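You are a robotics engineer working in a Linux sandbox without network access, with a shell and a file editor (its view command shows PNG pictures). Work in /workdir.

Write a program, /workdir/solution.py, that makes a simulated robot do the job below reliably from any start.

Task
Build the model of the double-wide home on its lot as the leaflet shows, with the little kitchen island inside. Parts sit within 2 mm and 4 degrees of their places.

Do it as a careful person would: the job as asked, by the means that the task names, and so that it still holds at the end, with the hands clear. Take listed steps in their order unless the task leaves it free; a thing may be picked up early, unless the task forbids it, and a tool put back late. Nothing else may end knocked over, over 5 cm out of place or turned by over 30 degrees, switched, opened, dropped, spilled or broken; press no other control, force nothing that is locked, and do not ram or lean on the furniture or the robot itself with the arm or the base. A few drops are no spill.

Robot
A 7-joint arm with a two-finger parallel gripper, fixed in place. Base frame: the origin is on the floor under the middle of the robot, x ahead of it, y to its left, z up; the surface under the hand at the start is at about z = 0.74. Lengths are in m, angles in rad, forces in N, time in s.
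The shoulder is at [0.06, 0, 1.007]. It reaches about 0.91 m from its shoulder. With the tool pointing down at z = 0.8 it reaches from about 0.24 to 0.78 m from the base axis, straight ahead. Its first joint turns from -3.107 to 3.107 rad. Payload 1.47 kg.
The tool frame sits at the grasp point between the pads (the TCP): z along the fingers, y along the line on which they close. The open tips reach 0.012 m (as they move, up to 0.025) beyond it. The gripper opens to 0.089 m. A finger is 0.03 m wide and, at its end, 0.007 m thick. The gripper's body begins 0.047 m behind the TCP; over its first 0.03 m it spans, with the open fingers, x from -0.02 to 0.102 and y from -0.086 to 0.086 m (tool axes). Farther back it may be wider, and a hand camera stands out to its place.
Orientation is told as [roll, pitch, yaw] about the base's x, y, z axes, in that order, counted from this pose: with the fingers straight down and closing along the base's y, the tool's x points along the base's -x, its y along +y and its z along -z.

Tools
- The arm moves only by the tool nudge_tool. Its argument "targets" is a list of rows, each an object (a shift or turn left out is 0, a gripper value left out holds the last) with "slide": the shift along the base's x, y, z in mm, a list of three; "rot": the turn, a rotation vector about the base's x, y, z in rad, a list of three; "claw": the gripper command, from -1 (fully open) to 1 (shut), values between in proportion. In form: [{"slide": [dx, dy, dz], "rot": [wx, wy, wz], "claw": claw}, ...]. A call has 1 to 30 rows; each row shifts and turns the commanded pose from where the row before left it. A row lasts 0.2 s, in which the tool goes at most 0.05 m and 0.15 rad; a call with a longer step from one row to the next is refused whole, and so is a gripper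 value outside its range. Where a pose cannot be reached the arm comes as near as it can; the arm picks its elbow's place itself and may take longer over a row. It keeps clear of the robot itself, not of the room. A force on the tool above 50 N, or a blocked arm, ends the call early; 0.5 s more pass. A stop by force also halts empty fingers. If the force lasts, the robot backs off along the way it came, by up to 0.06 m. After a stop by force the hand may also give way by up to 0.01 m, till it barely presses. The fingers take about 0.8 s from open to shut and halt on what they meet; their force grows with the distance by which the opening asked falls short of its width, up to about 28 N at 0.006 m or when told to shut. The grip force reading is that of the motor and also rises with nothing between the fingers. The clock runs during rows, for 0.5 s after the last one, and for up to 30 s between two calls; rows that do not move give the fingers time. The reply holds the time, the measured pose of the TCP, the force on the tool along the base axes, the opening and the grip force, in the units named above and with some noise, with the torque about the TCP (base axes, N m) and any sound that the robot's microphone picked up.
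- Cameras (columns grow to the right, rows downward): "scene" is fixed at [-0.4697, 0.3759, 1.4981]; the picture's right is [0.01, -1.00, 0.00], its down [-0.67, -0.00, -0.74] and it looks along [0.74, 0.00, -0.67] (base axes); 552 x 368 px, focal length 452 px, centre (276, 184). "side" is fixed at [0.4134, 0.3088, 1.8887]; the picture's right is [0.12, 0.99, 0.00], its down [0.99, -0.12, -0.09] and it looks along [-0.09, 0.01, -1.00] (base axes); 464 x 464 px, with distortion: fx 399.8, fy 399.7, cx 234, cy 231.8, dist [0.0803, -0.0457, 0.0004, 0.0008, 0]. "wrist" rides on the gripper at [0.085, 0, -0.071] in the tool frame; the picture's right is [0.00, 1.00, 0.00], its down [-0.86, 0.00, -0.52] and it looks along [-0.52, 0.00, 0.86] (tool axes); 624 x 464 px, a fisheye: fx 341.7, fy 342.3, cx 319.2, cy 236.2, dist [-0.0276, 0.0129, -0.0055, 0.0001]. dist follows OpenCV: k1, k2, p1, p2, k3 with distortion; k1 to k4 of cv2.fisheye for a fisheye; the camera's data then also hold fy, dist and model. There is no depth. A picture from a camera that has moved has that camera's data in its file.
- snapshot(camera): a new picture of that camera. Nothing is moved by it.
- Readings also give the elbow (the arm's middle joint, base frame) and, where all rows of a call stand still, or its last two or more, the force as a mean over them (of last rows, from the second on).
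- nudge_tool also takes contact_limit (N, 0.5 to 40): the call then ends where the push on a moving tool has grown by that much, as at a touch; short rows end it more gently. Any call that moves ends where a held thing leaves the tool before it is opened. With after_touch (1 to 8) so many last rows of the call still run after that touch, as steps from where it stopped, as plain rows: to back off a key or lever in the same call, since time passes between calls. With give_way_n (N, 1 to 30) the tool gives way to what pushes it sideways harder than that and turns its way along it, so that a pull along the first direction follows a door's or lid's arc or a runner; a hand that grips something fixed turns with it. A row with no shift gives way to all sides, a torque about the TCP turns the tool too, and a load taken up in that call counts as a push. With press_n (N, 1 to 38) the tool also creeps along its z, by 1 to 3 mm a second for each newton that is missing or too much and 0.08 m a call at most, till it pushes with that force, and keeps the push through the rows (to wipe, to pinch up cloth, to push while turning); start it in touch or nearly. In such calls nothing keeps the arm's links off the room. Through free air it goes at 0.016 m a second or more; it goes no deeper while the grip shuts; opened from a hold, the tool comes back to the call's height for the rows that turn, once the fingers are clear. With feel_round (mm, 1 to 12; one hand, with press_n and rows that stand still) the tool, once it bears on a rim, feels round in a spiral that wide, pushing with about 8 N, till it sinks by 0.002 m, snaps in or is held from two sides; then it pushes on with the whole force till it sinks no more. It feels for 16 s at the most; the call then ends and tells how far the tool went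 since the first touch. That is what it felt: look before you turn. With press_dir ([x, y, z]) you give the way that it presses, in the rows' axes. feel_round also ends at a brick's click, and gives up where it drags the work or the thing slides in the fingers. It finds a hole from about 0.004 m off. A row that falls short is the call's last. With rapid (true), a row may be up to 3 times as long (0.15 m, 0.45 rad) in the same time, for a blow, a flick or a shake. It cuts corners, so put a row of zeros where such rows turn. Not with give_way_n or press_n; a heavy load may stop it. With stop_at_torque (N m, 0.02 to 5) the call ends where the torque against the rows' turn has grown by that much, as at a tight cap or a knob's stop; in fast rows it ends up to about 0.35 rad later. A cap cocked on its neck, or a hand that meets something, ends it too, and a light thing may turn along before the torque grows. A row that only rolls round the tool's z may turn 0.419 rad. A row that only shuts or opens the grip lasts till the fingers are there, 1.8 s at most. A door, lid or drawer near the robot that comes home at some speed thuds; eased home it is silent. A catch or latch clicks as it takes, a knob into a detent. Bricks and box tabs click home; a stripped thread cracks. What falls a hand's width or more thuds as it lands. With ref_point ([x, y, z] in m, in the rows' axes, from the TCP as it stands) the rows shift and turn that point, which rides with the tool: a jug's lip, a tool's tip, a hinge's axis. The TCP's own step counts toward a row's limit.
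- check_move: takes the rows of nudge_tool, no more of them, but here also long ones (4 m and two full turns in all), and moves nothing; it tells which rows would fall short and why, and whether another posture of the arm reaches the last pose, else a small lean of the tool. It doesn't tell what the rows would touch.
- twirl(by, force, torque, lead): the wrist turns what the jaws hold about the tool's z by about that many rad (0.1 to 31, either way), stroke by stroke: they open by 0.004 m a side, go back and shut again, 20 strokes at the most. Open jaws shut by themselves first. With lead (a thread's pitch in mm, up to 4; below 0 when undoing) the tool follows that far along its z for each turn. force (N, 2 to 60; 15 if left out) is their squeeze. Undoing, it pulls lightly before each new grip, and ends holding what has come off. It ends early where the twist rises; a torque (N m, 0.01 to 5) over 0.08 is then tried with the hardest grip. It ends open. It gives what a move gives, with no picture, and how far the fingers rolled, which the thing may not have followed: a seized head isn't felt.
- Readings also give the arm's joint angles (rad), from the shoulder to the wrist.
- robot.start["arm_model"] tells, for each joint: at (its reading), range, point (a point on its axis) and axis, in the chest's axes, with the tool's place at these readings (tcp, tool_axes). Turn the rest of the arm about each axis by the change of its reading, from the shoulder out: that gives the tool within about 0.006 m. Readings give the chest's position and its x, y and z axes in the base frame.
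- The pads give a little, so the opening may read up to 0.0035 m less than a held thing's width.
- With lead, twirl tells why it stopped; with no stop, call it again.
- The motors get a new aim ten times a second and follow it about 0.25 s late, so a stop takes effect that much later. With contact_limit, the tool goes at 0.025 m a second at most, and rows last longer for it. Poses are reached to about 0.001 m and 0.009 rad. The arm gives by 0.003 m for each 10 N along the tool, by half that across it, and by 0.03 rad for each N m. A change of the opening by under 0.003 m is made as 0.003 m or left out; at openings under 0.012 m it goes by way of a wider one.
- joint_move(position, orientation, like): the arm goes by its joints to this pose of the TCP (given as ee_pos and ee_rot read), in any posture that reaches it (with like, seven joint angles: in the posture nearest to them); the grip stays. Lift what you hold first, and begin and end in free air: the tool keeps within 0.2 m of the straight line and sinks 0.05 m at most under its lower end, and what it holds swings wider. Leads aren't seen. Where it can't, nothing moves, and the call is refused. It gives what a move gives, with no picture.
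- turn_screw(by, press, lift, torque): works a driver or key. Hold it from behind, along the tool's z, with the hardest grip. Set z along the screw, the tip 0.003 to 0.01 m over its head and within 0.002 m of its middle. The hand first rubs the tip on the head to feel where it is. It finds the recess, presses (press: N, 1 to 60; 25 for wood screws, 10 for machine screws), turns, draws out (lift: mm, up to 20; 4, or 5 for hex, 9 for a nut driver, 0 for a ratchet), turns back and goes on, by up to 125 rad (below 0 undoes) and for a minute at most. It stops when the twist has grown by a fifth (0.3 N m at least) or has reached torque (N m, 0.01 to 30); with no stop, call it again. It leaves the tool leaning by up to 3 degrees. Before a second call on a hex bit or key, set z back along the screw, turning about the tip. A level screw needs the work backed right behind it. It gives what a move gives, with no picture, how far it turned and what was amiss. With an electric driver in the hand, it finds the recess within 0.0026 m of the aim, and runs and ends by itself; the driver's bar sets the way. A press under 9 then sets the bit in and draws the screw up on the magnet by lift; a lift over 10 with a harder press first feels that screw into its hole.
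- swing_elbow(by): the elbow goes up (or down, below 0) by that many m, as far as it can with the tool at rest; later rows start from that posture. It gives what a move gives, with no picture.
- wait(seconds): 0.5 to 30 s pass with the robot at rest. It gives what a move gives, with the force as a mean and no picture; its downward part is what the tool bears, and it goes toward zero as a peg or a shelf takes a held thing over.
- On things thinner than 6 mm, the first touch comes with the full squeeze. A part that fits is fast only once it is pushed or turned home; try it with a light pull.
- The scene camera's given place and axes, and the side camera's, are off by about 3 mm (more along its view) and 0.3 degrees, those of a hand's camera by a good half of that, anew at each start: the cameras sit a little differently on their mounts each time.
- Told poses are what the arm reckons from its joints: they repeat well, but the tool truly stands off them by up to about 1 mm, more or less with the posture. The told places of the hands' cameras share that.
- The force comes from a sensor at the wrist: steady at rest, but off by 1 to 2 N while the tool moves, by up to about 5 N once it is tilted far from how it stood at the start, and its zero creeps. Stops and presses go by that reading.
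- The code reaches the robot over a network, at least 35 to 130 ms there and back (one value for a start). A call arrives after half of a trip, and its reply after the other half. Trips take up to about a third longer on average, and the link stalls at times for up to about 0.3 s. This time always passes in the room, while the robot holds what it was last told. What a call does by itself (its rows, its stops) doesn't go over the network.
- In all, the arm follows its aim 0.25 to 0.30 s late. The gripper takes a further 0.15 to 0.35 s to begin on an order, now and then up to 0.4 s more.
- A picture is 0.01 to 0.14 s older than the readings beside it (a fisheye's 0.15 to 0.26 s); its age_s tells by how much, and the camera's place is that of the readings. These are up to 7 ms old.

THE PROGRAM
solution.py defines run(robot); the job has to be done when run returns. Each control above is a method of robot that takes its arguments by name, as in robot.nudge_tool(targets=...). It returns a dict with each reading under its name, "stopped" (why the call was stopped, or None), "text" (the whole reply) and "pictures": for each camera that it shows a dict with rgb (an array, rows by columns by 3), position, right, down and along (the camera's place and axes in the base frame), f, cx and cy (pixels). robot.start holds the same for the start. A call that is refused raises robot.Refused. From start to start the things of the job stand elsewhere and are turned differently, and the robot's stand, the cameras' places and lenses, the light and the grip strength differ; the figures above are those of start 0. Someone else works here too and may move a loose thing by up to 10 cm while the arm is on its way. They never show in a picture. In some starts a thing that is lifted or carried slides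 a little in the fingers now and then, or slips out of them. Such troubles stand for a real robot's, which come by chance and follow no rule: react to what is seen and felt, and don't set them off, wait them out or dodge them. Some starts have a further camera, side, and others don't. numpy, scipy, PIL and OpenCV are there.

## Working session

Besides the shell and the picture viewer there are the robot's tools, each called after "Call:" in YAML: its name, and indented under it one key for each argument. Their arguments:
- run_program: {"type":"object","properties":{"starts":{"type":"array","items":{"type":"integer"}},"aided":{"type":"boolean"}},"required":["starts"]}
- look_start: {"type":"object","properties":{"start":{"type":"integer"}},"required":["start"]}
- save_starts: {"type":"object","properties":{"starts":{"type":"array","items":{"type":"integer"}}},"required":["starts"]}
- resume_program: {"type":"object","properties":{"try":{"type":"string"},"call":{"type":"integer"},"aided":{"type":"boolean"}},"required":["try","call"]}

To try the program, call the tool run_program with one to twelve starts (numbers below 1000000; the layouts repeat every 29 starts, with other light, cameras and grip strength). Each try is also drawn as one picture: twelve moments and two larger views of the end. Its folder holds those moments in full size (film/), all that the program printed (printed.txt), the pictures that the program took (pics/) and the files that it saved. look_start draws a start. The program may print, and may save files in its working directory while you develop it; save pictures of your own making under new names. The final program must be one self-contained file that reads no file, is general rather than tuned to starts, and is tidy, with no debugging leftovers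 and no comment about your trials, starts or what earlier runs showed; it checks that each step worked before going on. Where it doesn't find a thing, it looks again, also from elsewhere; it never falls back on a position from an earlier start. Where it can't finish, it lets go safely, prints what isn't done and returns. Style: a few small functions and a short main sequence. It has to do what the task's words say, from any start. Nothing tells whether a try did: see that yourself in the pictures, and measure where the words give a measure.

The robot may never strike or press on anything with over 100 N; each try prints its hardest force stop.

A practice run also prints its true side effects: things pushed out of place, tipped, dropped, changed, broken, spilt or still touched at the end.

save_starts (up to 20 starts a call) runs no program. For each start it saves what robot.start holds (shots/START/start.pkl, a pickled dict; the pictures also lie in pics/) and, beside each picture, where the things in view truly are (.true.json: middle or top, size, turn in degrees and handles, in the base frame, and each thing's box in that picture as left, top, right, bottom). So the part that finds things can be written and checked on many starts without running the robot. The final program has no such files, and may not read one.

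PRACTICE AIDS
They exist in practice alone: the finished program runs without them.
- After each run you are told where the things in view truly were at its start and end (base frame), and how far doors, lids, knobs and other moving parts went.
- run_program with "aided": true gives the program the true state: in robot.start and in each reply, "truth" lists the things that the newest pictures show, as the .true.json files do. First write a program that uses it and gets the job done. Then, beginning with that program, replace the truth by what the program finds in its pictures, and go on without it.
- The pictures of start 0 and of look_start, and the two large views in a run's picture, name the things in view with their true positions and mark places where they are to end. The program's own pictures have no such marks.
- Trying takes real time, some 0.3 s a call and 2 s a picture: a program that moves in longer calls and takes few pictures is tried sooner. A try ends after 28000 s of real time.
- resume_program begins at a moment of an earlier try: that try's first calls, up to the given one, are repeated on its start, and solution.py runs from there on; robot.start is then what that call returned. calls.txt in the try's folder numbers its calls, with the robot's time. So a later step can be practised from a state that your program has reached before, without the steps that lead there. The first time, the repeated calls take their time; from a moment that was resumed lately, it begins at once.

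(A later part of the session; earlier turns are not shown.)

```bash
cd /workdir; ls; wc -l src/*.py; cat src/00_head.py src/10_geometry.py src/20_kit.py
```

```text
dev
pics
runs
shots
solution.py
src
start0
view
   21 src/00_head.py
  183 src/10_geometry.py
  143 src/20_kit.py
  277 src/30_vision.py
  206 src/40_arm.py
  106 src/50_plan.py
  122 src/60_site.py
  189 src/70_job.py
 1247 total
"""Builds the model of the double-wide home on its lot, in the order of the leaflet.

Every part is known by its shape and is found and measured by its edges in the wrist camera's
pictures. Lengths are in mm, and poses are 4x4 matrices in the base frame unless said otherwise.
"""
import contextlib
import heapq
import itertools

import cv2
import numpy as np
from numpy.linalg import inv, norm
from scipy.optimize import least_squares
from scipy.spatial import ConvexHull
from scipy.spatial.transform import Rotation

TABLE = 740.0


class Failed(Exception):
    """A step did not work out."""
# ---------------------------------------------------------------- geometry

def frame(p=(0, 0, 0), R=np.eye(3)):
    T = np.eye(4)
    T[:3, :3], T[:3, 3] = R, p
    return T


def twist(v):
    """The pose given by a shift and a rotation vector."""
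    return frame(v[:3], Rotation.from_rotvec(v[3:]).as_matrix())


def untwist(T):
    return np.r_[T[:3, 3], Rotation.from_matrix(T[:3, :3]).as_rotvec()]


def flat(x=0, y=0, z=0, yaw=0):
    return twist([x, y, z, 0, 0, yaw])


def pitched(angle):
    return twist([0, 0, 0, 0, angle, 0])


def apply(T, P):
    return P @ T[:3, :3].T + T[:3, 3]


def unit(v):
    return v / (norm(v, axis=-1, keepdims=True) + 1e-12)


def heading(T):
    return np.arctan2(T[1, 0], T[0, 0])


def box(x0, x1, y0, y1, z0, z1):
    return np.array(list(itertools.product((x0, x1), (y0, y1), (z0, z1))), float)


def block(x, y, z0, z1):
    return box(-x, x, -y, y, z0, z1)


def bar(x0, x1, *section):
    """A bar along x with the given (y, z) cross-section."""
    return np.array([(x, y, z) for x in (x0, x1) for y, z in section], float)


def ring(x, y, z, r, n=20):
    a = np.arange(n) * 2 * np.pi / n
    return np.stack([x + r * np.cos(a), y + r * np.sin(a), np.full(n, z)], 1)


def lathe(x, y, *profile):
    """An upright round body with the given (z, radius) profile."""
    return np.vstack([ring(x, y, z, r) for z, r in profile])


def outline(z, *corners):
    return np.array([(x, y, z) for x, y in corners], float)


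def stripe(x0, x1, y, z):
    return np.linspace((x0, y, z), (x1, y, z), 7)


class Solid:
    """The convex body round some corners."""

    def __init__(self, corners):
        hull = ConvexHull(corners)
        faces = hull.equations
        self.planes = faces[np.unique(faces.round(4) + 0.0, axis=0, return_index=True)[1]]
        self.low, self.high, self.middle = corners.min(0), corners.max(0), corners.mean(0)
        self.radius, self.volume = norm(corners - self.middle, axis=1).max(), hull.volume
        self.edges = [(corners[tri[k - 1]], corners[tri[k - 2]], faces[f, :3], faces[beside[k], :3])
                      for f, (tri, beside) in enumerate(zip(hull.simplices, hull.neighbors)) for k in range(3)
                      if beside[k] > f and faces[f, :3] @ faces[beside[k], :3] < 0.9995]

    def distance(self, P):
        """How far the points are outside, at least."""
        Q = np.ascontiguousarray(P.reshape(-1, 3).T)
        by_planes = (self.planes[:, :3] @ Q + self.planes[:, 3:]).max(0)
        by_box = norm(Q - Q.clip(self.low[:, None], self.high[:, None]), axis=0)
        return np.where(by_box > 0, np.maximum(by_planes, by_box), by_planes).reshape(P.shape[:-1])

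    def hides(self, P, eye, shrink):
        """Which of the lines from the points to the eye pass through the body."""
        hidden = norm(np.cross(unit(P - eye), self.middle - eye), axis=1) < self.radius - shrink
        start = P[hidden] @ self.planes[:, :3].T + self.planes[:, 3] + shrink
        rate = (eye - P[hidden]) @ self.planes[:, :3].T + 1e-9
        cross = -start / rate
        hidden[hidden] = np.where(rate < 0, cross, 0).max(1, initial=0) < np.where(rate > 0, cross, 1).min(1, initial=1)
        return hidden


class Shape:
    """Convex solids, outlines drawn on them and stripes of known tint, with sample points along all edges.

    A sighting of it counts from the score sure on.
    """

    def __init__(self, solids, outlines=(), paint=(), step=2.0, sure=0.48):
        self.solids, self.paint, self.sure = [Solid(corners) for corners in solids], paint, sure
        self.corners = np.vstack(solids)
        self.low, self.high = self.corners.min(0), self.corners.max(0)
        self.middle = np.average([solid.middle for solid in self.solids], 0, [solid.volume for solid in self.solids])
        edges = [edge for solid in self.solids for edge in solid.edges]
        for line in outlines:
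            normal = unit(np.cross(line, np.roll(line, -1, 0)).sum(0))
            edges += [(p, q, normal, normal) for p, q in zip(line, np.roll(line, -1, 0))]
        rows, run = [], 0.0
        for p, q, a, b in edges:
            n, run = divmod(run + norm(q - p) / step, 1)
            rows += [(p + (q - p) * (k + 0.5) / n, unit(q - p), a, b) for k in range(int(n))]
        P, D, a, b = np.moveaxis(np.array(rows), 1, 0)
        cos = (a * b).sum(1, keepdims=True)
        sides = unit(a - cos * b) - b / 2, unit(b - cos * a) - a / 2, unit(a + b)
        filled = sum(self.distance(P + 0.2 * side) < 0 for side in sides)
        real = (cos[:, 0] > 0.9999) | (filled == 0) | (filled == 2)
        self.points, self.along, self.faces = P[real], D[real], np.stack([a, b])[:, real]
        self.round = ((cos > 0.9) & (cos < 0.9999))[real, 0]
        self.hollow = (filled == 2)[real] & ~self.round

    def distance(self, P):
        return np.min([solid.distance(P) for solid in self.solids], 0)

    def hides(self, P, eye, shrink=0.15):
        return np.any([solid.hides(P, eye, shrink) for solid in self.solids], 0)

    def seen_from(self, eye):
        """Which edge points show from there. Round surfaces show only their outline."""
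        a, b = (unit(eye - self.points) * self.faces).sum(-1)
        seen = np.where(self.round, a * b < 0, (np.maximum(a, b) > 0.05) | self.hollow)
        seen[seen] = ~self.hides(self.points[seen], eye)
        return seen


class Thing:
    """Something with a shape and, once it is found, a pose. It looks the same when it is turned by turn."""

    def __init__(self, name, shape, pose=None, turn=2 * np.pi):
        self.name, self.shape, self.pose, self.turn = name, shape, pose, turn

    def rests(self):
        """The different poses in which it can rest at the origin of a level top, upright first."""
        corners, middle = self.shape.corners, self.shape.middle
        hull = Solid(corners).planes
        heights = -hull @ np.r_[middle, 1]
        stable = ((middle + heights[:, None] * hull[:, :3]) @ hull[:, :3].T + hull[:, 3] > -0.7).sum(1) == 1
        rests, turns = [np.eye(4)], [flat(yaw=yaw) for yaw in np.arange(0, 6.28, self.turn)]
        for height, down in sorted(zip(heights[stable], hull[stable, :3].tolist())):
            R = Rotation.align_vectors([[0, 0, -1], [1, 0, 0]], [down, [1, 0.1, 0]], [1e6, 1])[0].as_matrix()
            rest = frame([0, 0, height], R) @ frame(-middle)
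            as_upright = np.allclose(np.sort(apply(rest, corners)[:, 2]), np.sort(corners[:, 2]), atol=0.01)
            if not as_upright and all((other @ turn)[2, :3] @ down > -0.96 for other in rests for turn in turns):
                rests.append(rest)
        return rests


def obstacle(pose, *solids):
    return Thing('obstacle', Shape(solids, step=500), pose)


def clearance(centres, radii, things, enough=15.0):
    """How far each set of balls keeps from the things, up to enough."""
    Q = np.ascontiguousarray(centres.reshape(-1, 3).T)
    radii = np.broadcast_to(radii, centres.shape[:-1]).ravel()
    gap = np.full(len(radii), enough)
    for thing in things:
        back = inv(thing.pose)
        P = back[:3, :3] @ Q + back[:3, 3:]
        near = np.maximum(thing.shape.low[:, None] - P, P - thing.shape.high[:, None]).max(0) < radii + gap
        if near.any():
            gap[near] = np.minimum(gap[near], thing.shape.distance(P[:, near].T) - radii[near])
    return gap.reshape(centres.shape[:-1]).min(-1)


def overlap(a, b):
    return any(clearance(apply(one.pose, np.vstack([one.shape.points, *(solid.middle for solid in one.shape.solids)])), 0, [other]) < -1
               for one, other in ((a, b), (b, a)))
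# ---------------------------------------------------------------- the kit
# A part's frame has its origin in the middle of its underside and x along its length.
# A tint is the logarithm of red / green, blue / green and brightness, against the lot's concrete.

CONCRETE, GRASS, BLACK, SLATE = (0, 0, 0), (-0.3, -0.46, -0.5), (0, 0.07, -1), (-0.02, 0.1, -0.7)
GREY, CREAM, SAND, BRICK = (-0.03, 0.03, 0.1), (0.02, -0.05, 0.05), (0.06, -0.15, 0.2), (0.58, -0.12, -0.5)
PINE, TEAL, LEAF = (-0.29, -0.09, -0.8), (-0.19, 0.03, -0.6), (-0.5, -0.58, -1)
RED, OAK, TAUPE = (0.8, 0.02, -0.55), (0.14, -0.14, -0.3), (0.14, -0.1, -0.45)


def peg(x, y, z0, z1, r):
    return lathe(x, y, (z0, r), (z1 - 0.45 * r, r), (z1, 0.55 * r))


def lot_shape():
    pegs = [peg(x, y, 11, 30, 2.9) for x in (-70, 70) for y in (12.25, 67.5)] + [peg(-106, -65.6, 11, 19.5, 2.9)]
    pegs += [peg(x + side * apart, y, 11, 19.2, 2.0) for side in (-1, 1)
             for x, apart, y in ((30, 12, -36.6), (30, 9, -64.1), (-45.3, 13, -85.75))]
    concrete = outline(11.75, (103.2, 97.8), (-103.2, 97.8), (-103.2, -19), (-1.85, -19), (-1.85, -59.7), (14, -59.7),
                       (14, -106.7), (46, -106.7), (46, -59.7), (61.85, -59.7), (61.85, -19), (103.2, -19))
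    driveway = outline(11.75, (111, -106.7), (141, -106.7), (141, 59), (111, 59))
    paint = [(GRASS, stripe(-135, -15, -40, 11.3)), (GRASS, outline(11.3, *itertools.product((70, 85, 100), (-40, -90))))]
    return Shape([block(144.3, 106.7, 0, 11.2)] + pegs, [concrete, driveway], paint, step=3, sure=0.45)


def leaflet_shape():
    def on_board(*spots):
        return np.array([(x, 0.1673 * z - 47.2, z) for x, z in spots])
    paint = [(CONCRETE, on_board(*itertools.product((x,), range(10, 100, 20)))) for x in (-205, 50, 190)]
    board = bar(-210, 210, (-47, 0), (-46, 0), (3.2, 300), (4.2, 300))
    return Shape([board], [on_board((78, 14), (170, 14), (170, 81), (78, 81))], paint, step=5, sure=0.5)


def chassis_shape():
    rails = [box(-98, 98, 18 * side, 23 * side, 0, 12) for side in (-1, 1)]
    bars = [box(x0, x1, -18, 18, 0, 12) for x0, x1 in ((-98, -94), (-78, -62), (-6, 6), (62, 78), (94, 98))]
    paint = [(BLACK, stripe(-90, 90, y, 12)) for y in (-20.5, 20.5)]
    paint += [(BLACK, outline(12, *itertools.product((-70, 0, 70), (-10, 10))))]
    return Shape(rails + bars, [ring(x, 0, 12, 3.35) for x in (-70, 70)], paint, sure=0.44)


def section_shape(tint, doorway, fittings):
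    """The doorway, from one x to another, is in the marriage wall at +y."""
    walls = [box(-100, 100, -27.4, -24.4, 5, 40), box(-100, doorway[0], 24.4, 27.4, 5, 40),
             box(doorway[1], 100, 24.4, 27.4, 5, 40)]
    walls += [box(x0, x1, -24.4, 24.4, 5, top) for x0, x1, top in ((-100, -97, 40), (-2, 2, 33), (97, 100, 40))]
    paint = [(tint, stripe(*doorway, y, 40) * [side, 1, 1]) for side, y in ((1, -25.9), (-1, -25.9), (-1, 25.9))]
    return Shape([block(100, 27.4, 0, 5)] + walls + fittings, [ring(x, 0, 5, 3.35) for x in (-70, 70)], paint)


def roof_shape(tint, x, y, top, outlines=()):
    """The high edge is at +y, and the cooler or chimney measures 2x by 2y."""
    plug = np.vstack([block(96.5, 24, 3.3, 6), block(94.3, 21.8, 0, 0)])
    slope = bar(-101, 101, (-31, 6), (-31, 9.8), (21.5, 22.8), (21.5, 6))
    gables = [bar(101 * side, 104 * side, (-31, 6), (-31, 9.8), (27.5, 24.2), (27.5, 6)) for side in (-1, 1)]
    solids = [plug, slope, box(-101, 101, 21.5, 27.5, 6, 8), box(-x, x, -6 - y, y - 6, 12, top)] + gables
    paint = [(SLATE, stripe(20, 90, -5, 16.3)), (SLATE, stripe(-90, -20, -5, 16.3))]
    return Shape(solids, outlines, paint + [(tint, outline(top, *itertools.product((-5.3, 5.3), (-11, -6, -1))))])


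def ridge_shape():
    keel = bar(-100.3, 100.3, (-5.6, 14.3), (5.6, 14.3), (-5.6, 3), (5.6, 3), (-3.4, 0), (3.4, 0))
    cap = bar(-100.3, 100.3, (-9, 14.3), (9, 14.3), (-9, 22), (9, 22), (-3, 24.4), (3, 24.4))
    paint = [(PINE, stripe(x0, x1, 0, 24.5)) for x0, x1 in ((-97, -85), (-70, 70), (85, 97))]
    return Shape([keel, cap], paint=paint)


def island_shape():
    solids = [block(16.95, 5.95, 0, 11.5), block(17.95, 6.45, 11.5, 13)]
    return Shape(solids, paint=[(TAUPE, stripe(-14, 14, 0, 13))], step=1, sure=0.54)


def stairway_shape():
    steps = [box(-15, 15, y0, y1, 0, top) for y0, y1, top in ((0.1, 11.9, 12), (-5.9, 0.1, 8), (-11.9, -5.9, 4))]
    paint = [(GREY, stripe(-4, 4, 5, 12)), (GREY, stripe(-12, 12, -9, 4))]
    return Shape(steps, [ring(x, 5.1, 12, 2.5) for x in (-9, 9)], paint, step=1.5)


def porch_shape():
    holes = [(x, y) for x in (-24, 24) for y in (-12, 12)] + [(-12, 0), (12, 0)]
    paint = [(OAK, stripe(-18, 18, y, 16)) for y in (-13, 13)]
    return Shape([block(28.9, 19.95, 0, 16)], [ring(x, y, 16, 2.4) for x, y in holes], paint, step=1.5)


def canopy_shape():
    posts = [lathe(x, y, (0, 1.25), (1, 2.1), (47.5, 2.1)) for x in (-24, 24) for y in (-12, 12)]
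    paint = [(TEAL, stripe(-22, 22, y, 56)) for y in (-9, 9)]
    return Shape([block(27.7, 15.25, 47.5, 56)] + posts, paint=paint, step=1.5, sure=0.42)


def sign_shape():
    label = np.array([(-20.2, -2.8, 10.3), (20.2, -2.8, 10.3), (20.2, -2.8, 27.4), (-20.2, -2.8, 27.4)])
    solids = [block(21, 7, 0, 8.5), block(21, 2.8, 8.5, 36)]
    return Shape(solids, [label, label * [-1, -1, 1]], [(RED, stripe(-18, 18, 0, 36))], step=1.5)


def tree_shape():
    crown = lathe(0, 0, (23.3, 15.8), (26, 17.8), (49, 17.8), (65, 11.8), (76, 0.8))
    solids = [lathe(0, 0, (0, 16), (10, 15.7)), lathe(0, 0, (10, 4.5), (23.3, 4.5)), crown]
    return Shape(solids, paint=[(LEAF, ring(0, 0, 66, 10.9, 10))], sure=0.35)


class Part(Thing):
    """A part of the kit, which has its seat (x, y, z, yaw) on its holder.

    Each hold is a place (x, y, z) between the pads, the heading of the line on which they close and the width there.
    The part sinks by depth into its seat. It is aimed from the height hover, after it has come down aside in the lot's y.
    """

    def __init__(self, name, shape, holder, seat, holds, depth, aside=0.0, turn=2 * np.pi, hover=None):
        super().__init__(name, shape, None, turn)
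        self.holder, self.seat, self.holds, self.aside = holder, flat(*seat), holds, aside
        self.depth, self.hover = depth, hover or depth + 6

    def seats(self):
        return [self.holder.pose @ self.seat @ flat(yaw=yaw) for yaw in np.arange(0, 6.28, self.turn)]


def kit(lot):
    """The parts in the order of the leaflet's steps."""
    half, chassis = np.pi, chassis_shape()
    crossbar, partition = [((0, 0, 8), 0, 12)], [((0, 0, 27), 0, 4)]
    grey = Part('grey section', section_shape(GREY, (12, 75), [box(4, 60, -24.4, -15.4, 5, 17.1)]),
                lot, (0, 67.5, 24, half), partition, 6)
    cream = Part('cream section', section_shape(CREAM, (-75, -12), [peg(x, 0, 5, 10, 1.8) for x in (-50, -30)]),
                 lot, (0, 12.25, 24), partition, 6, -4)
    flue = outline(36, (-4, -10), (4, -10), (4, -2), (-4, -2))
    porch = Part('porch', porch_shape(), lot, (30, -36.6, 12), [((0, 0, 9), 0, 57.8), ((0, 0, 9), half / 2, 40)], 7, -6, half)
    return [
        Part('back chassis', chassis, lot, (0, 67.5, 12), crossbar, 18, turn=half),
        Part('front chassis', chassis, lot, (0, 12.25, 12), crossbar, 18, turn=half),
        grey,
        cream,
        Part('island', island_shape(), cream, (-40, 0, 5), [((0, 0, 8), 0, 35.9), ((0, 0, 8), half / 2, 12.9)], 5, turn=half, hover=40),
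        Part('chimney roof', roof_shape(BRICK, 7, 7, 36, [flue]), grey, (0, 0, 34), [((0, -6, 29), 0, 14)], 6),
        Part('cooler roof', roof_shape(SAND, 9, 8, 31), cream, (0, 0, 34), [((0, -6, 27), 0, 18)], 6, -4),
        Part('ridge cap', ridge_shape(), lot, (0, 39.9, 66.3), [((x, 0, 20), half / 2, 18) for x in (-22, 22)], 14, turn=half),
        porch,
        Part('stairway', stairway_shape(), lot, (30, -69.2, 12), [((0, 2, 7), 0, 30), ((0, 0, 4), half / 2, 23.8)], 7, -4),
        Part('canopy', canopy_shape(), porch, (0, 0, 0), [((0, 0, 52), 0, 55.4), ((0, 0, 52), half / 2, 30.6)], 16, -4, half),
        Part('sign', sign_shape(), lot, (-45.3, -85.75, 12), [((0, 0, 24), 0, 42), ((0, 0, 28), half / 2, 5.6)], 7, turn=half),
        Part('tree', tree_shape(), lot, (-106, -65.6, 12), [((0, 0, 38), k * half / 6, 35.6) for k in range(6)], 7, turn=half / 6),
    ]
```

```bash
cd /workdir; cat src/30_vision.py
```

```text
# ---------------------------------------------------------------- seeing

NUDGES = [twist(1e-4 * axis) for axis in np.eye(6)]


def camera_pose(shot):
    axes = Rotation.from_matrix(np.stack([shot['right'], shot['down'], shot['along']], 1))
    return frame(1000 * np.array(shot['position']), axes.as_matrix())


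class Picture:
    """A picture of the wrist camera, with the hand that stood in it."""

    def __init__(self, shot, tool, opening, correction, white):
        self.told = camera_pose(shot)
        self.pose, self.tool, self.hand = self.told @ correction, tool, hand_shape(opening)
        self.image, self.white = shot['rgb'].astype(np.float32), white
        self.centre, self.focal = np.array([shot['cx'], shot['cy']]), np.array([shot['f'], shot['fy']])
        self.lens = np.r_[shot['dist'][::-1], 1]
        rows = cv2.blur(self.image, (1, 3))
        self.grain = 1 + 1.5 * np.median(norm(rows[:, 1:] - rows[:, :-1], axis=2))

    def project(self, P, pose=None):
        x, y, z = np.moveaxis(apply(inv(self.pose if pose is None else pose), P), -1, 0)
        r = np.hypot(x, y) + 1e-9
        angle = np.minimum(np.arctan2(r, z), 1.5)
        return self.centre + self.focal * np.stack([x, y], -1) * (angle * np.polyval(self.lens, angle ** 2) / r)[..., None]

    def sample(self, uv):
        spots = uv.astype(np.float32).reshape(len(uv), -1, 2)
        return cv2.remap(self.image, spots, None, cv2.INTER_CUBIC, borderMode=cv2.BORDER_REPLICATE).reshape(*uv.shape[:-1], 3)

    def likeness(self, colours, tint):
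        """How well colours of this picture agree with a tint, from 0 to 1."""
        r, g, b = np.moveaxis(np.log(np.maximum(colours, 1) / self.white), -1, 0)
        noise = 0.6 * self.grain / (self.white.mean() * np.exp(tint[2]))
        spread = [0.06 + noise + 0.25 * abs(tint[0]), 0.06 + noise + 0.25 * abs(tint[1]), 0.55]
        return np.exp(-0.5 * (((np.stack([r - g, b - g, (r + g + b) / 3], -1) - tint) / spread) ** 2).sum(-1))

    def paint(self, thing, others):
        """For each of the thing's tinted stripes, the summed likeness of the spots that show, and their number."""
        sums = []
        for tint, spots in thing.shape.paint:
            P = apply(thing.pose, spots)
            seen = self.shows(P, [other for other in others if other is not thing] + [thing])
            colours = self.sample(self.project(P)[:, None] + ring(0, 0, 0, 0.8, 6)[:, :2]).mean(1)
            sums.append((self.likeness(colours, tint)[seen].sum(), seen.sum()))
        return np.array(sums)

    def shows(self, P, things=()):
        """Which points lie in the picture, hidden neither by the hand nor by the things."""
        uv, eye = self.project(P), self.pose[:3, 3]
        seen = ((uv > 6) & (uv < np.array(self.image.shape[1::-1]) - 7)).all(1) & (norm((uv - self.centre) / self.focal, axis=1) < 1.02)
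        for solid in self.hand:
            seen[seen] = ~solid.hides(apply(inv(self.tool), P[seen]), apply(inv(self.tool), eye), -2.5)
        for thing in things:
            seen[seen] = ~thing.shape.hides(apply(inv(thing.pose), P[seen]), apply(inv(thing.pose), eye))
        return seen

    def edges(self, things, others):
        """The points of the things' edges that show, and the edges' directions there."""
        found = []
        for thing in things:
            seen = thing.shape.seen_from(apply(inv(thing.pose), self.pose[:3, 3]))
            P, D = apply(thing.pose, thing.shape.points[seen]), thing.shape.along[seen] @ thing.pose[:3, :3].T
            seen = self.shows(P, [other for other in (*things, *others) if other is not thing])
            found.append((P[seen], D[seen]))
        return [np.vstack(column) for column in zip(*found)]

    def cues(self, things, others, pivot, reach, most=5000):
        """What the picture holds across the things' edges, at every half pixel up to reach.

        For each edge point: by how many pixels it crosses its edge per unit twist of the pivot,
        the change of colour across the edge, and how clearly each change is a parallel edge.
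        """
        P, D = self.edges(things, others)
        if not len(P):
            return np.zeros((0, 6)), *np.zeros((2, 0, 4 * reach + 1), np.float32)
        P, D = P[::len(P) // most + 1], D[::len(P) // most + 1]
        uv = self.project(P)
        along = unit(self.project(P + 0.1 * D) - uv)
        normal = along[:, ::-1] * [1, -1]
        moved = np.array([self.project(apply(pivot @ nudge @ inv(pivot), P)) for nudge in NUDGES])
        offsets = np.arange(-2 * reach - 1, 2 * reach + 2)[:, None, None] / 2
        colours = self.sample(uv[:, None, None] + offsets * normal[:, None, None] + [[-1.5], [0], [1.5]] * along[:, None, None])
        slopes = norm((colours[:, 2:] - colours[:, :-2]).mean(2), axis=2)
        askew = norm(colours[:, 1:-1, 2] - colours[:, 1:-1, 0], axis=2)
        peaks = slopes >= cv2.dilate(slopes, np.ones((1, 3), np.uint8))
        crests = peaks * slopes ** 4 / (slopes ** 4 + (self.grain ** 2 + 0.5 * askew ** 2) ** 2)
        return 1e4 * ((moved - uv) * normal).sum(2).T, slopes, crests


def guess(levers, crests, slack, offset, size=400):
    """The twist that puts most edge points on edges, for a pivot that is off its prior by offset. Found by evolution."""
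    random, width = np.random.default_rng(0), crests.shape[1]
    starts, levers = np.arange(len(levers)) * width, np.float32(2 * levers.T)

    def score(twists, soft):
        at = (np.float32(twists) @ levers + width / 2).clip(0, width - 1).astype(int)
        return soft.take(at + starts).mean(1) * np.exp(-0.005 * (((twists + offset) / slack) ** 2).sum(1))

    swarm = slack * random.normal(size=(size, 6)) * random.uniform(0.3, 1.3, (size, 1))
    for blur in np.geomspace(max(0.2 * norm(levers.T * slack) / len(starts) ** 0.5, 1.2), 1.2, 5):
        soft = cv2.GaussianBlur(crests, (0, 1), blur)
        scores = score(swarm, soft)
        for _ in range(4):
            leaders, (a, b) = random.choice(np.argsort(-scores)[:size // 10], size), random.choice(swarm, (2, size))
            trials = swarm + random.uniform(0, 1, (size, 1)) * (swarm[leaders] - swarm) + random.uniform(0, 0.6, (size, 1)) * (a - b)
            better = score(trials, soft)
            swarm[better > scores], scores = trials[better > scores], np.maximum(better, scores)
    return swarm[scores.argmax()]


def refinement(levers, slopes, crests, slack, offset):
    """The twist that draws edge points to the nearest edges, for a pivot that is off its prior by offset."""
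    crests, rows = crests[:, 1:-1] * np.exp(-np.arange(-3, 4) ** 2 / 8), np.arange(len(levers))
    k = crests.argmax(1)
    a, b, c = (slopes[rows, k + j] for j in range(3))
    off = (k - 3) / 2 + np.clip((a - c) / np.minimum(a - 2 * b + c, -1e-6), -1, 1) / 4
    weighted = levers.T * crests[rows, k] / (1 + 4 * off ** 2)
    return np.linalg.solve(weighted @ levers + np.diag(slack ** -2), weighted @ off - offset / slack ** 2)


def fit(things, pictures, slack, others, pivot=None):
    """Moves the things as one till their edges lie on those of the pictures.

    The slack tells how far they may be off, as a twist of the pivot. Returns the share of
    their visible edge points that the pictures bear out, and the number of these points.
    """
    start = pivot = things[0].pose if pivot is None else pivot
    slack = np.array(slack)
    for reach in (40, 10, 2, 2, 2, 1):
        cues = [picture.cues(things, others, pivot, reach, 300 // len(pictures) if reach > 2 else 1500) for picture in pictures]
        levers, slopes, crests = (np.vstack(column) for column in zip(*cues))
        offset = untwist(inv(start) @ pivot)
        if len(levers) < 10 or reach == 1:
            return (crests * [0.5, 1, 1, 1, 0.5]).max(1).sum() / (len(levers) + 5) if reach == 1 else 0.0, len(levers)
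        if reach > 2:
            change = guess(levers, crests, slack * reach / 40, offset * reach / 40)
        else:
            change = refinement(levers, slopes, crests, slack, offset)
        for thing in things:
            thing.pose = pivot @ twist(change) @ inv(pivot) @ thing.pose
        pivot = pivot @ twist(change)


class PlanView:
    """A picture as seen from straight above, in which shapes are looked for by their level edges and their paint."""

    CELLS, BORDER = 260, 100

    def __init__(self, picture, known):
        self.picture, self.known, self.levels, self.maps = picture, known, {}, {}
        eye, axis = picture.pose[:3, 3], picture.pose[:3, 2]
        self.cell = (eye[2] - TABLE) / 100
        ticks = (np.arange(self.CELLS) - self.CELLS / 2) * self.cell
        self.grid = np.stack(np.meshgrid(ticks, ticks, indexing='ij'), -1) + eye[:2] + axis[:2] * (eye[2] - TABLE)

    def level(self, z):
        """The picture laid onto this height, three pixels to a cell, and which cells show."""
        if z not in self.levels:
            P = np.dstack([self.grid, np.full(self.grid.shape[:2], TABLE + z)])
            image = self.picture.sample(cv2.resize(self.picture.project(P), None, fx=3, fy=3))
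            self.levels[z] = image, self.picture.shows(P.reshape(-1, 3), self.known).reshape(P.shape[:2])
        return self.levels[z]

    def evidence(self, z, tint=None):
        """Maps of how well each cell at this height shows the tint, or else an edge in each of eight directions."""
        key = 4 * round(z / 4), tint
        if key not in self.maps:
            image, seen = self.level(key[0])
            if tint:
                maps = [self.picture.likeness(cv2.blur(image, (2, 2)), tint).astype(np.float32)]
            else:
                gy, gx = (cv2.Sobel(image, cv2.CV_32F, *order, scale=1 / 8) for order in ((1, 0), (0, 1)))
                xx, yy, xy = (np.einsum('ijk,ijk->ij', a, b) for a, b in ((gx, gx), (gy, gy), (gx, gy)))
                scale = 1 / (xx + yy + self.picture.grain ** 2 / 2)
                maps = [np.maximum(((yy - xx) * cos - 2 * xy * sin) * scale, 0) ** 2
                        for cos, sin in ring(0, 0, 0, 1, 8)[:, :2].tolist()]
            maps = [cv2.blur(cv2.dilate(one, np.ones((3, 3), np.uint8)), (3, 3))[1::3, 1::3] for one in maps]
            self.maps[key] = [np.pad(np.where(seen, 100 * one, 20).astype(np.int16), self.BORDER) for one in maps]
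        return self.maps[key]

    def gather(self, maps, P):
        """For each cell, the mean of the maps at these offsets from it."""
        total = np.zeros((self.CELLS, self.CELLS), np.int16)
        for one, (i, j) in zip(maps, (P[:, :2] / self.cell).round().astype(int) + self.BORDER):
            total += one[i:i + self.CELLS, j:j + self.CELLS]
        return total * np.float32(0.01 / len(P))

    def candidates(self, shape, rest, turn):
        """Scores and places (x, y, yaw up to turn) at which a shape may rest on the table in this way."""
        above = shape.seen_from(apply(inv(rest), np.array([0, 0, 1e4]))) & ~shape.hollow
        P, D = apply(rest, shape.points[above]), shape.along[above] @ rest[:3, :3].T
        keep = np.random.default_rng(0).permutation(np.flatnonzero((abs(D[:, 2]) < 0.3) & (P[:, 2] < 100)))[:70]
        P, directions = P[keep], np.arctan2(D[keep, 1], D[keep, 0])
        edges = [self.evidence(z) for z in P[:, 2]]
        spots = [(tint, spot) for tint, stripe in shape.paint for spot in apply(rest, stripe)]
        paints, Q = [self.evidence(spot[2], tint)[0] for tint, spot in spots], np.array([spot for _, spot in spots])
        peaks = []
        for yaw in np.arange(0, turn, min(1.3 * self.cell / norm(P[:, :2], axis=1).max(), 0.15)):
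            turned = [maps[round((direction + yaw) * 8 / np.pi) % 8] for maps, direction in zip(edges, directions)]
            score = (0.05 + self.gather(turned, apply(flat(yaw=yaw), P))) * self.gather(paints, apply(flat(yaw=yaw), Q))
            tops = (score >= cv2.dilate(score, np.ones((9, 9), np.uint8))) & (score > max(0.06, 0.4 * score.max()))
            peaks += [(score[i, j], *self.grid[i, j], yaw) for i, j in np.argwhere(tops)]
        return peaks


def distinct(peaks, shape, turn, count):
    """The best few of the candidates that are not the same one over again."""
    chosen, length = [], shape.high[0]
    for _, x, y, yaw in sorted(peaks, reverse=True):
        same = [np.hypot(x - u, y - v) < 8 + 0.2 * length and abs((yaw - w + turn / 2) % turn - turn / 2) * length < 12
                for u, v, w in chosen]
        if not any(same):
            chosen.append((x, y, yaw))
        if len(chosen) == count:
            break
    return chosen


def on_table(thing, shift):
    """The slack of a thing that may have slid by about shift, and the level pivot that it refers to."""
    length = thing.shape.high[0]
    return (shift * (1 + length / 80), shift, 0.03, 0.001, 0.001, shift / length), flat(*thing.pose[:3, 3], heading(thing.pose))


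def judge(thing, pictures, others):
    """Fits the thing to the picture that shows most of it, and scores it by its edges and paint in several."""
    counts = [len(picture.edges([thing], others)[0]) / norm(picture.pose[:3, 3] - thing.pose[:3, 3]) for picture in pictures]
    edges, paint = np.array([0, 0.06 * len(thing.shape.points)]), np.array([0.3, 1])
    for rank, k in enumerate(np.argsort(counts)[::-1][:3]):
        probe = Thing(thing.name, thing.shape, thing.pose) if rank else thing
        slack, pivot = on_table(probe, 1 if rank else 3.5)
        support, count = fit([probe], [pictures[k]], slack, others, pivot)
        edges, paint = edges + (support * count, count), paint + pictures[k].paint(probe, others)
    return edges[0] / edges[1] * (paint[:, 0] / paint[:, 1]).min() ** 0.4


def identify(things, pictures, known, allowed):
    """Gives a pose to those of the things that the pictures show, the clearest sightings first."""
    kinds = {thing.shape: thing for thing in things}
    peaks = {shape: [] for shape in kinds}
    for picture in pictures:
        view = PlanView(picture, known)
        for shape, thing in kinds.items():
            peaks[shape] += [peak for peak in view.candidates(shape, np.eye(4), thing.turn) if allowed(np.array(peak[1:3]))]
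    sightings = []
    for shape, thing in kinds.items():
        for x, y, yaw in distinct(peaks[shape], shape, thing.turn, 8 + 24 // len(kinds)):
            seen = Thing(thing.name, shape, flat(x, y, TABLE, yaw))
            sightings.append((judge(seen, pictures, known), seen))
    known = list(known)
    for score, seen in sorted(sightings, key=lambda sighting: -sighting[0]):
        wanted = [thing for thing in things if thing.shape is seen.shape and thing not in known]
        if wanted and score > seen.shape.sure and not any(overlap(seen, other) for other in known):
            wanted[0].pose = seen.pose
            known.append(wanted[0])


def calibrate(lot, pictures, others):
    """How the camera truly sits on the hand, from pictures of the lot taken from several sides."""
    sightings = []
    for picture in pictures:
        seen = Thing(lot.name, lot.shape, lot.pose)
        if fit([seen], [picture], (3, 3, 3, 0.01, 0.01, 0.02), others)[0] > 0.5:
            P = picture.edges([seen], others)[0][::10]
            sightings.append((picture, apply(inv(seen.pose), P), picture.project(P)))

    def errors(v):
        pose = lot.pose @ flat(v[0], v[1], TABLE - lot.pose[2, 3], v[2])
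        pixels = [picture.project(apply(pose, P), picture.told @ twist(v[3:])) - uv for picture, P, uv in sightings]
        return np.r_[np.ravel(np.vstack(pixels or [0])) / 4, v / [20, 20, 0.1, 2, 2, 2, 0.004, 0.004, 0.004]]

    v = least_squares(errors, np.zeros(9), x_scale='jac').x
    lot.pose = lot.pose @ flat(v[0], v[1], TABLE - lot.pose[2, 3], v[2])
    return twist(v[3:])
```

```bash
cd /workdir; cat src/40_arm.py src/50_plan.py
```

```text
# ---------------------------------------------------------------- the arm

SHOULDER = np.array([60.0, 0.0, 1007.0])
LINKS = [(0, 0, 0), (-90, 0, 0), (90, 0, 293), (90, 52.5, 0), (90, 77.5, 342.5), (90, 0, 0), (-90, 76, 247)]
JOINT_LOW = np.array([-3.0, -1.98, -3.0, 0.0, -3.0, -1.6, -3.0])
JOINT_HIGH = np.array([3.0, 2.0, 3.0, 3.11, 3.0, 3.05, 3.0])
DOWN = np.diag([-1.0, 1.0, -1.0, 1.0])
WIDEST = 88.8
MAST = np.array([-100.0, 170.0])
POLE = obstacle(np.eye(4), lathe(*MAST, (TABLE, 62), (1700, 62)))
COLUMN = obstacle(np.eye(4), lathe(*SHOULDER[:2], (TABLE, 72), (1060, 72)))


def about(axis, angle):
    """Rotation matrices about x (0) or z (2), for one angle or many."""
    c, s = np.cos(angle), np.sin(angle)
    o, l = 0 * c, 0 * c + 1
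    rows = [l, o, o, o, c, -s, o, s, c] if axis == 0 else [c, -s, o, s, c, o, o, o, l]
    return np.stack(rows, -1).reshape(*np.shape(angle), 3, 3)


def link_frames(q):
    """Origin and axes of each link, the tool last, for one posture or many."""
    p, R, frames = SHOULDER, np.eye(3), []
    for i, (turn, a, d) in enumerate(LINKS):
        p = p + R[..., 0] * a
        R = R @ about(0, np.radians(turn)) @ about(2, np.pi - q[..., i] if i == 3 else q[..., i])
        p = p + R[..., 2] * d
        frames.append((p, R))
    return frames


def tool_at(q):
    return frame(*link_frames(q)[6])


def postures(tool):
    """Joint angles that give this tool pose, in closed form for many angles of the last joint."""
    q7 = np.tile(np.linspace(-2.99, 2.99, 300), 2)
    square = about(0, np.pi / 2)
    R6 = tool[:3, :3] @ about(2, -q7) @ square
    v = np.einsum('nji,nj->ni', R6, SHOULDER - tool[:3, 3] + 247 * tool[:3, 2] + 76 * R6[:, :, 0])
    upper, fore = np.hypot(52.5, 293), np.hypot(77.5, 342.5)
    with np.errstate(invalid='ignore'):
        q4 = np.arccos((upper ** 2 + fore ** 2 - (v * v).sum(1)) / (2 * upper * fore))
        q4 -= np.arctan2(52.5, 293) + np.arctan2(77.5, 342.5)
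        v5 = (about(2, -q4) @ [-52.5, -293, 0] - [77.5, -342.5, 0]) @ square
        q6 = np.arcsin(v5[:, 2] / np.hypot(v[:, 0], v[:, 1]))
    q6 = np.r_[q6[:300], np.pi - q6[300:]] - np.arctan2(v[:, 1], v[:, 0])
    R56 = square @ about(2, q6)
    u = np.einsum('nij,nj->ni', R56, v)
    q5 = np.arctan2(v5[:, 1], v5[:, 0]) - np.arctan2(u[:, 1], u[:, 0])
    R3 = R6 @ np.swapaxes(square @ about(2, q4) @ square @ about(2, q5) @ R56, 1, 2)
    q1, q3 = np.arctan2(R3[:, 1, 2], R3[:, 0, 2]), np.arctan2(R3[:, 2, 1], -R3[:, 2, 0])
    q2 = np.arccos(np.clip(R3[:, 2, 2], -1, 1))
    q = np.vstack([np.stack([q1 + k * np.pi, q2 * (1 - 2 * k), q3 + k * np.pi, np.pi - q4, q5, q6, q7], 1) for k in (0, 1)])
    q = (q + np.pi) % (2 * np.pi) - np.pi
    return q[((q > JOINT_LOW) & (q < JOINT_HIGH)).all(1)]


def awkwardness(q):
    """Zero for an arm that lies in one upright plane, with its joints far from their ends and its elbow off the mast."""
    from_mast = norm(link_frames(q)[3][0][..., :2] - MAST, axis=-1)
    return (abs(q[..., 2]) + 0.4 * abs(q[..., 4]) + 2 * np.maximum(abs(q[..., [4, 6]]) - [1.4, 2.85], 0).sum(-1)
            + 3 * np.maximum(abs(q[..., 3] - 1.65) - 1.25, 0) + 0.03 * np.maximum(175 - from_mast, 0))


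def tip(opening):
    """How far the finger tips reach beyond the tool frame."""
    return np.sqrt(55 ** 2 - (opening / 2 - 9) ** 2) - 29.9


def hand_balls(*openings):
    """Balls (x, y, z, radius) in the tool frame that fill the fingers at these openings, the gripper and the camera."""
    side = [(0, 24, -102, 34), (0, 12, -135, 40)]
    for opening in openings:
        half, end = opening / 2, tip(opening)
        side += [(x, half + r, end - up, r) for up, r in ((3, 3.5), (9, 4.4), (17, 5.2), (26, 6.2), (36, 7.2))
                 for x in np.linspace(r - 15.5, 15.5 - r, 5)]
        side += [(x, half + 12, end - 48, 12) for x in (-7, 7)] + [(0, half + 17, end - 66, 19), (0, half + 29, end - 64, 13)]
    middle = [(88, 0, -76, 20), (55, 0, -92, 16), (-44, 0, -108, 28), (0, 0, -180, 45), (0, 0, -240, 55)]
    return np.vstack([side, np.array(side) * [1, -1, 1, 1], middle])


def hand_shape(opening):
    """What may hide things from the wrist camera, in the tool frame."""
    y, z = opening / 2, tip(opening)
    solids = [box(-38, 38, -52, 52, -150, -62)]
    for side in (1, -1):
        solids.append(bar(-16, 16, (y + 3, z), (y + 8, z), (y + 3, z - 42), (y + 20, z - 42)) * [1, side, 1])
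        solids.append(bar(-19, 19, (y + 3, z - 36), (y + 20, z - 36), (y + 36, z - 58), (y + 30, z - 72),
                          (10, -90), (10, -70)) * [1, side, 1])
    return [Solid(corners) for corners in solids]


def forearm_room(q, obstacles):
    """How far the forearm keeps from the obstacles and the mast in each posture."""
    frames = link_frames(q)
    (elbow, _), (wrist, _) = frames[3], frames[5]
    return clearance(elbow[:, None] + (wrist - elbow)[:, None] * np.linspace(0, 1, 6)[:, None], 72, [POLE, *obstacles])


def room(q, balls, obstacles):
    """How far the forearm and these balls at the tool keep from the obstacles and the robot's stand in each posture."""
    p, R = link_frames(q)[6]
    hand = p[:, None] + balls[:, :3] @ np.swapaxes(R, 1, 2)
    return np.minimum(clearance(hand, balls[:, 3], [POLE, COLUMN, *obstacles]), forearm_room(q, obstacles))


def posture(tool, obstacles, like=None):
    """The handiest posture for a tool pose that has room and is near to like; None if there is none."""
    q = postures(tool)
    cost = awkwardness(q) + (0 if like is None else 2 * np.maximum(abs(q - like).max(1, initial=0) - 0.7, 0))
    q, cost = q[cost < 3], cost[cost < 3]
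    gap = forearm_room(q, obstacles)
    return q[np.where(gap > 5, cost - gap / 50, np.inf).argmin()] if (gap > 5).any() else None


def between(a, b, step):
    """Postures from a to b such that no part of the arm goes much more than step from one to the next."""
    n = int(abs(b - a) @ [600, 600, 400, 400, 250, 250, 130] / step) + 2
    return a + (b - a) * np.linspace(0, 1, n)[:, None]


def route(start, goal, balls, obstacles):
    """The lowest chain of postures from start to goal whose straight links keep clear, or None."""
    stops = [start, goal]
    for q in (start, goal):
        tool = tool_at(q)
        inward = unit(np.r_[SHOULDER[:2] - tool[:2, 3], 0])
        for up, back in itertools.product((0, 30, 70, 140, 260), (0, 70, 150, 250)):
            stops.append(posture(frame(inward * back + [0, 0, up]) @ tool, obstacles, q) if up or back else None)
    stops = np.array([q for q in stops if q is not None])
    places, gaps = link_frames(stops)[6][0], room(stops, balls, obstacles)
    margin = min(12, *(gaps[:2] - 1))
    queue, done = [(0.0, 0.0, [0])], set()
    while queue:
        _, cost, path = heapq.heappop(queue)
        here = path[-1]
        if here in done or len(path) > 1 and room(between(*stops[path[-2:]], 12), balls, obstacles).min() < margin:
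            continue
        if here == 1:
            return stops[path]
        done.add(here)
        for k in np.flatnonzero(gaps > margin):
            more = cost + 40 + norm(places[k] - places[here]) + 2 * abs(places[k, 2] - places[here, 2])
            heapq.heappush(queue, (more + norm(places[k] - places[1]), more, path + [k]))
    return None


class Arm:
    """The robot's controls in mm and poses, with the latest readings and the pose that the tool is aimed at."""

    def __init__(self, robot):
        self.robot, self.aim, self.width = robot, None, 0.0
        self.note(robot.start)

    def note(self, reply):
        """Takes in the readings. The width is that of what the fingers are meant to hold."""
        turn = Rotation.from_euler('xyz', reply['ee_rot']).as_matrix()
        self.tool = frame(1000 * np.array(reply['ee_pos']), turn) @ DOWN
        self.q = np.array(reply['joint angles'])
        self.opening = 1000 * reply['opening']
        self.stopped = reply.get('stopped')
        if self.aim is None or self.stopped or norm((self.aim - self.tool)[:3, 3]) > 5:
            self.aim = self.tool
        if self.width and (self.opening < self.width / 2 or 'left the tool' in (self.stopped or '')):
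            self.width = 0.0
            raise Failed('it slipped out of the fingers')

    def swing(self, q):
        """Goes by the joints to this posture."""
        tool = tool_at(q)
        angles = Rotation.from_matrix((tool @ DOWN)[:3, :3]).as_euler('xyz')
        try:
            reply = self.robot.joint_move(position=(tool[:3, 3] / 1000).tolist(), orientation=angles.tolist(), like=q.tolist())
        except self.robot.Refused as refusal:
            raise Failed('the arm refuses the move') from refusal
        self.aim = tool
        self.note(reply)
        if self.stopped:
            raise Failed('the arm was stopped on its way')

    def slide(self, goal, step=25.0, **limits):
        """Goes straight to this tool pose, by rows of at most step."""
        shift = goal[:3, 3] - self.aim[:3, 3]
        turn = Rotation.from_matrix(goal[:3, :3] @ self.aim[:3, :3].T).as_rotvec()
        n = int(np.clip(np.ceil(max(norm(shift) / step, norm(turn) / 0.1)), 1, 30))
        self.aim = goal
        self.note(self.robot.nudge_tool(targets=[{'slide': (shift / n).tolist(), 'rot': (turn / n).tolist()}] * n, **limits))

    def press(self, force, **search):
        """Bears straight down with this force."""
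        self.note(self.robot.nudge_tool(targets=[{}] * 5, press_n=force, press_dir=[0, 0, -1], **search))
        self.aim = self.tool

    def rise(self, height, step=25.0):
        self.slide(flat(z=height) @ self.aim, step)

    def open(self, opening):
        self.width = 0.0
        self.note(self.robot.nudge_tool(targets=[{'claw': float(np.clip(1 - 2 * opening / WIDEST, -1, 1))}]))

    def picture(self):
        self.note(self.robot.wait(seconds=0.5))
        return self.robot.snapshot(camera='wrist')['pictures']['wrist']
# ---------------------------------------------------------------- choosing a grip

SPARE = 10.0
CRUISE = 115.0


def slab(height):
    """The table with a layer of this height on it."""
    return obstacle(flat(z=TABLE), block(2000, 2000, -100, height))


def placed(tools, balls):
    """The centres of the tool's balls for many poses of it."""
    return tools[:, None, :3, 3] + balls[:, :3] @ np.swapaxes(tools[:, :3, :3], 1, 2)


def aloft(tool, balls):
    """The tool raised till all its balls are at cruising height."""
    return flat(z=TABLE + CRUISE - (apply(tool, balls[:, :3])[:, 2] - balls[:, 3]).min()) @ tool


def load_balls(part, grip):
    """Balls on a part's edges, in the frame of the tool that holds it."""
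    P = apply(inv(grip), part.shape.points[::len(part.shape.points) // 80])
    return np.c_[P, np.full(len(P), 2.0)]


def grips(part):
    """The ways to hold a part where it lies: tool poses in its frame, widths and costs. Deep, central grips are best."""
    found = []
    for centre, yaw, width in part.holds:
        ways = itertools.product((0, np.pi), np.arange(-18, 18) * np.pi / 18, (0, -4, 4, -9, 9, -16, 16, -24, 24), range(-2, 17, 2))
        flip, pitch, shift, depth = np.array(list(ways)).T
        tools = np.tile(DOWN, (len(flip), 1, 1))
        tools[:, :3, :3] = Rotation.from_euler('yz', np.c_[pitch, flip + yaw + np.pi / 2]).as_matrix() @ DOWN[:3, :3]
        tools[:, :3, 3] = centre + tools[:, :3, 0] * shift[:, None] + tools[:, :3, 2] * (depth - tip(width))[:, None]
        keep = (part.pose @ tools)[:, 2, 2] < -0.6
        tools, shift = tools[keep], shift[keep]
        pad = np.array(list(itertools.product(range(-12, 13, 4), (width / 2 - 1.2, 1.2 - width / 2), range(1, 24, 2))))
        touching = part.shape.distance(placed(tools, pad * [1, 1, -1] + [0, 0, tip(width)])) < 0
        area, overlap = 4 * touching.sum(1), (touching * pad[:, 2]).max(1)
        cost = abs(shift) / 12 - np.log(area.clip(25, 250) / 250) / 2 + (19 - overlap).clip(0) / 15 + (width < 6) / 2
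        found.append((tools[area > 25], np.full((area > 25).sum(), width), cost[area > 25]))
    return [np.concatenate(column) for column in zip(*found)]


def lean(tools):
    return np.arccos(np.clip(-tools[..., 2, 2], -1, 1))


def snugness(tools, widths, part):
    """The cost of how near the open hand comes to the part that it is to hold."""
    gap = np.zeros(len(tools))
    for width in set(widths):
        balls = hand_balls(width + SPARE, width + 5)
        gap[widths == width] = clearance(placed(part.pose @ tools[widths == width], balls), balls[:, 3], [part], 3.0)
    return np.where(gap > 1.2, (2.2 - gap).clip(0), np.inf)


def difficulty(tools, widths, things):
    """The cost of bringing the hand down to each of these poses among the things; infinite where it does not fit."""
    gap = np.where(lean(tools) < 0.96, 15.0, 0)
    for width in set(widths):
        balls = hand_balls(width + SPARE, width + 5)
        for height in (0, 12, 30, 60, 100):
            todo = (widths == width) & (gap > 1)
            if todo.any():
                centres = placed(tools[todo], balls) + [0, 0, height]
                gap[todo] = np.minimum(gap[todo], clearance(centres, balls[:, 3] * 1.15, things))
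    return 2.5 * lean(tools) + np.where(gap > 1, 1.2 / gap.clip(1), np.inf)


def approach(tool, balls, obstacles):
    """The postures above this tool pose and at it, or None if the arm does not get there."""
    low = posture(tool, obstacles)
    high = None if low is None else posture(aloft(tool, balls), obstacles, low)
    return None if high is None or room(np.array([high, low]), balls, []).min() < 8 else np.array([high, low])


def plan(part, goals, things, shunned=()):
    """The best grip, as (cost, tool pose in the part's frame, width, goal), to take the part to one of the goals."""
    tools, widths, costs = grips(part)
    for tool in shunned:
        costs += 1.5 * (norm(tools[:, :3, :3] - tool[:3, :3], axis=(1, 2)) < 0.3)
    things = [slab(0)] + [thing for thing in things if thing is not part]
    least = costs + 2.5 * (lean(part.pose @ tools) + np.min([lean(goal @ tools) for goal in goals], 0))
    best, strains = (np.inf, None, None, None), {}

    def strain(place, k):
        key = place.tobytes(), tools[k, :3, :3].round(2).tobytes()
        if key not in strains:
            q = approach(place @ tools[k], np.vstack([load_balls(part, tools[k]), hand_balls(widths[k])]), things)
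            strains[key] = np.inf if q is None else awkwardness(q).max()
        return strains[key]

    for batch in np.array_split(np.argsort(least), len(least) // 100 + 1):
        batch = batch[least[batch] < best[0]]
        taking = costs[batch] + snugness(tools[batch], widths[batch], part) + difficulty(part.pose @ tools[batch], widths[batch], things)
        batch, taking = batch[taking < best[0]], taking[taking < best[0]]
        for goal in goals:
            for k, cost in zip(batch, taking + difficulty(goal @ tools[batch], widths[batch], things)):
                for place in (part.pose, goal):
                    cost += strain(place, k) if cost < best[0] else 0
                if cost < best[0]:
                    best = cost, tools[k], widths[k], goal
    return best
```

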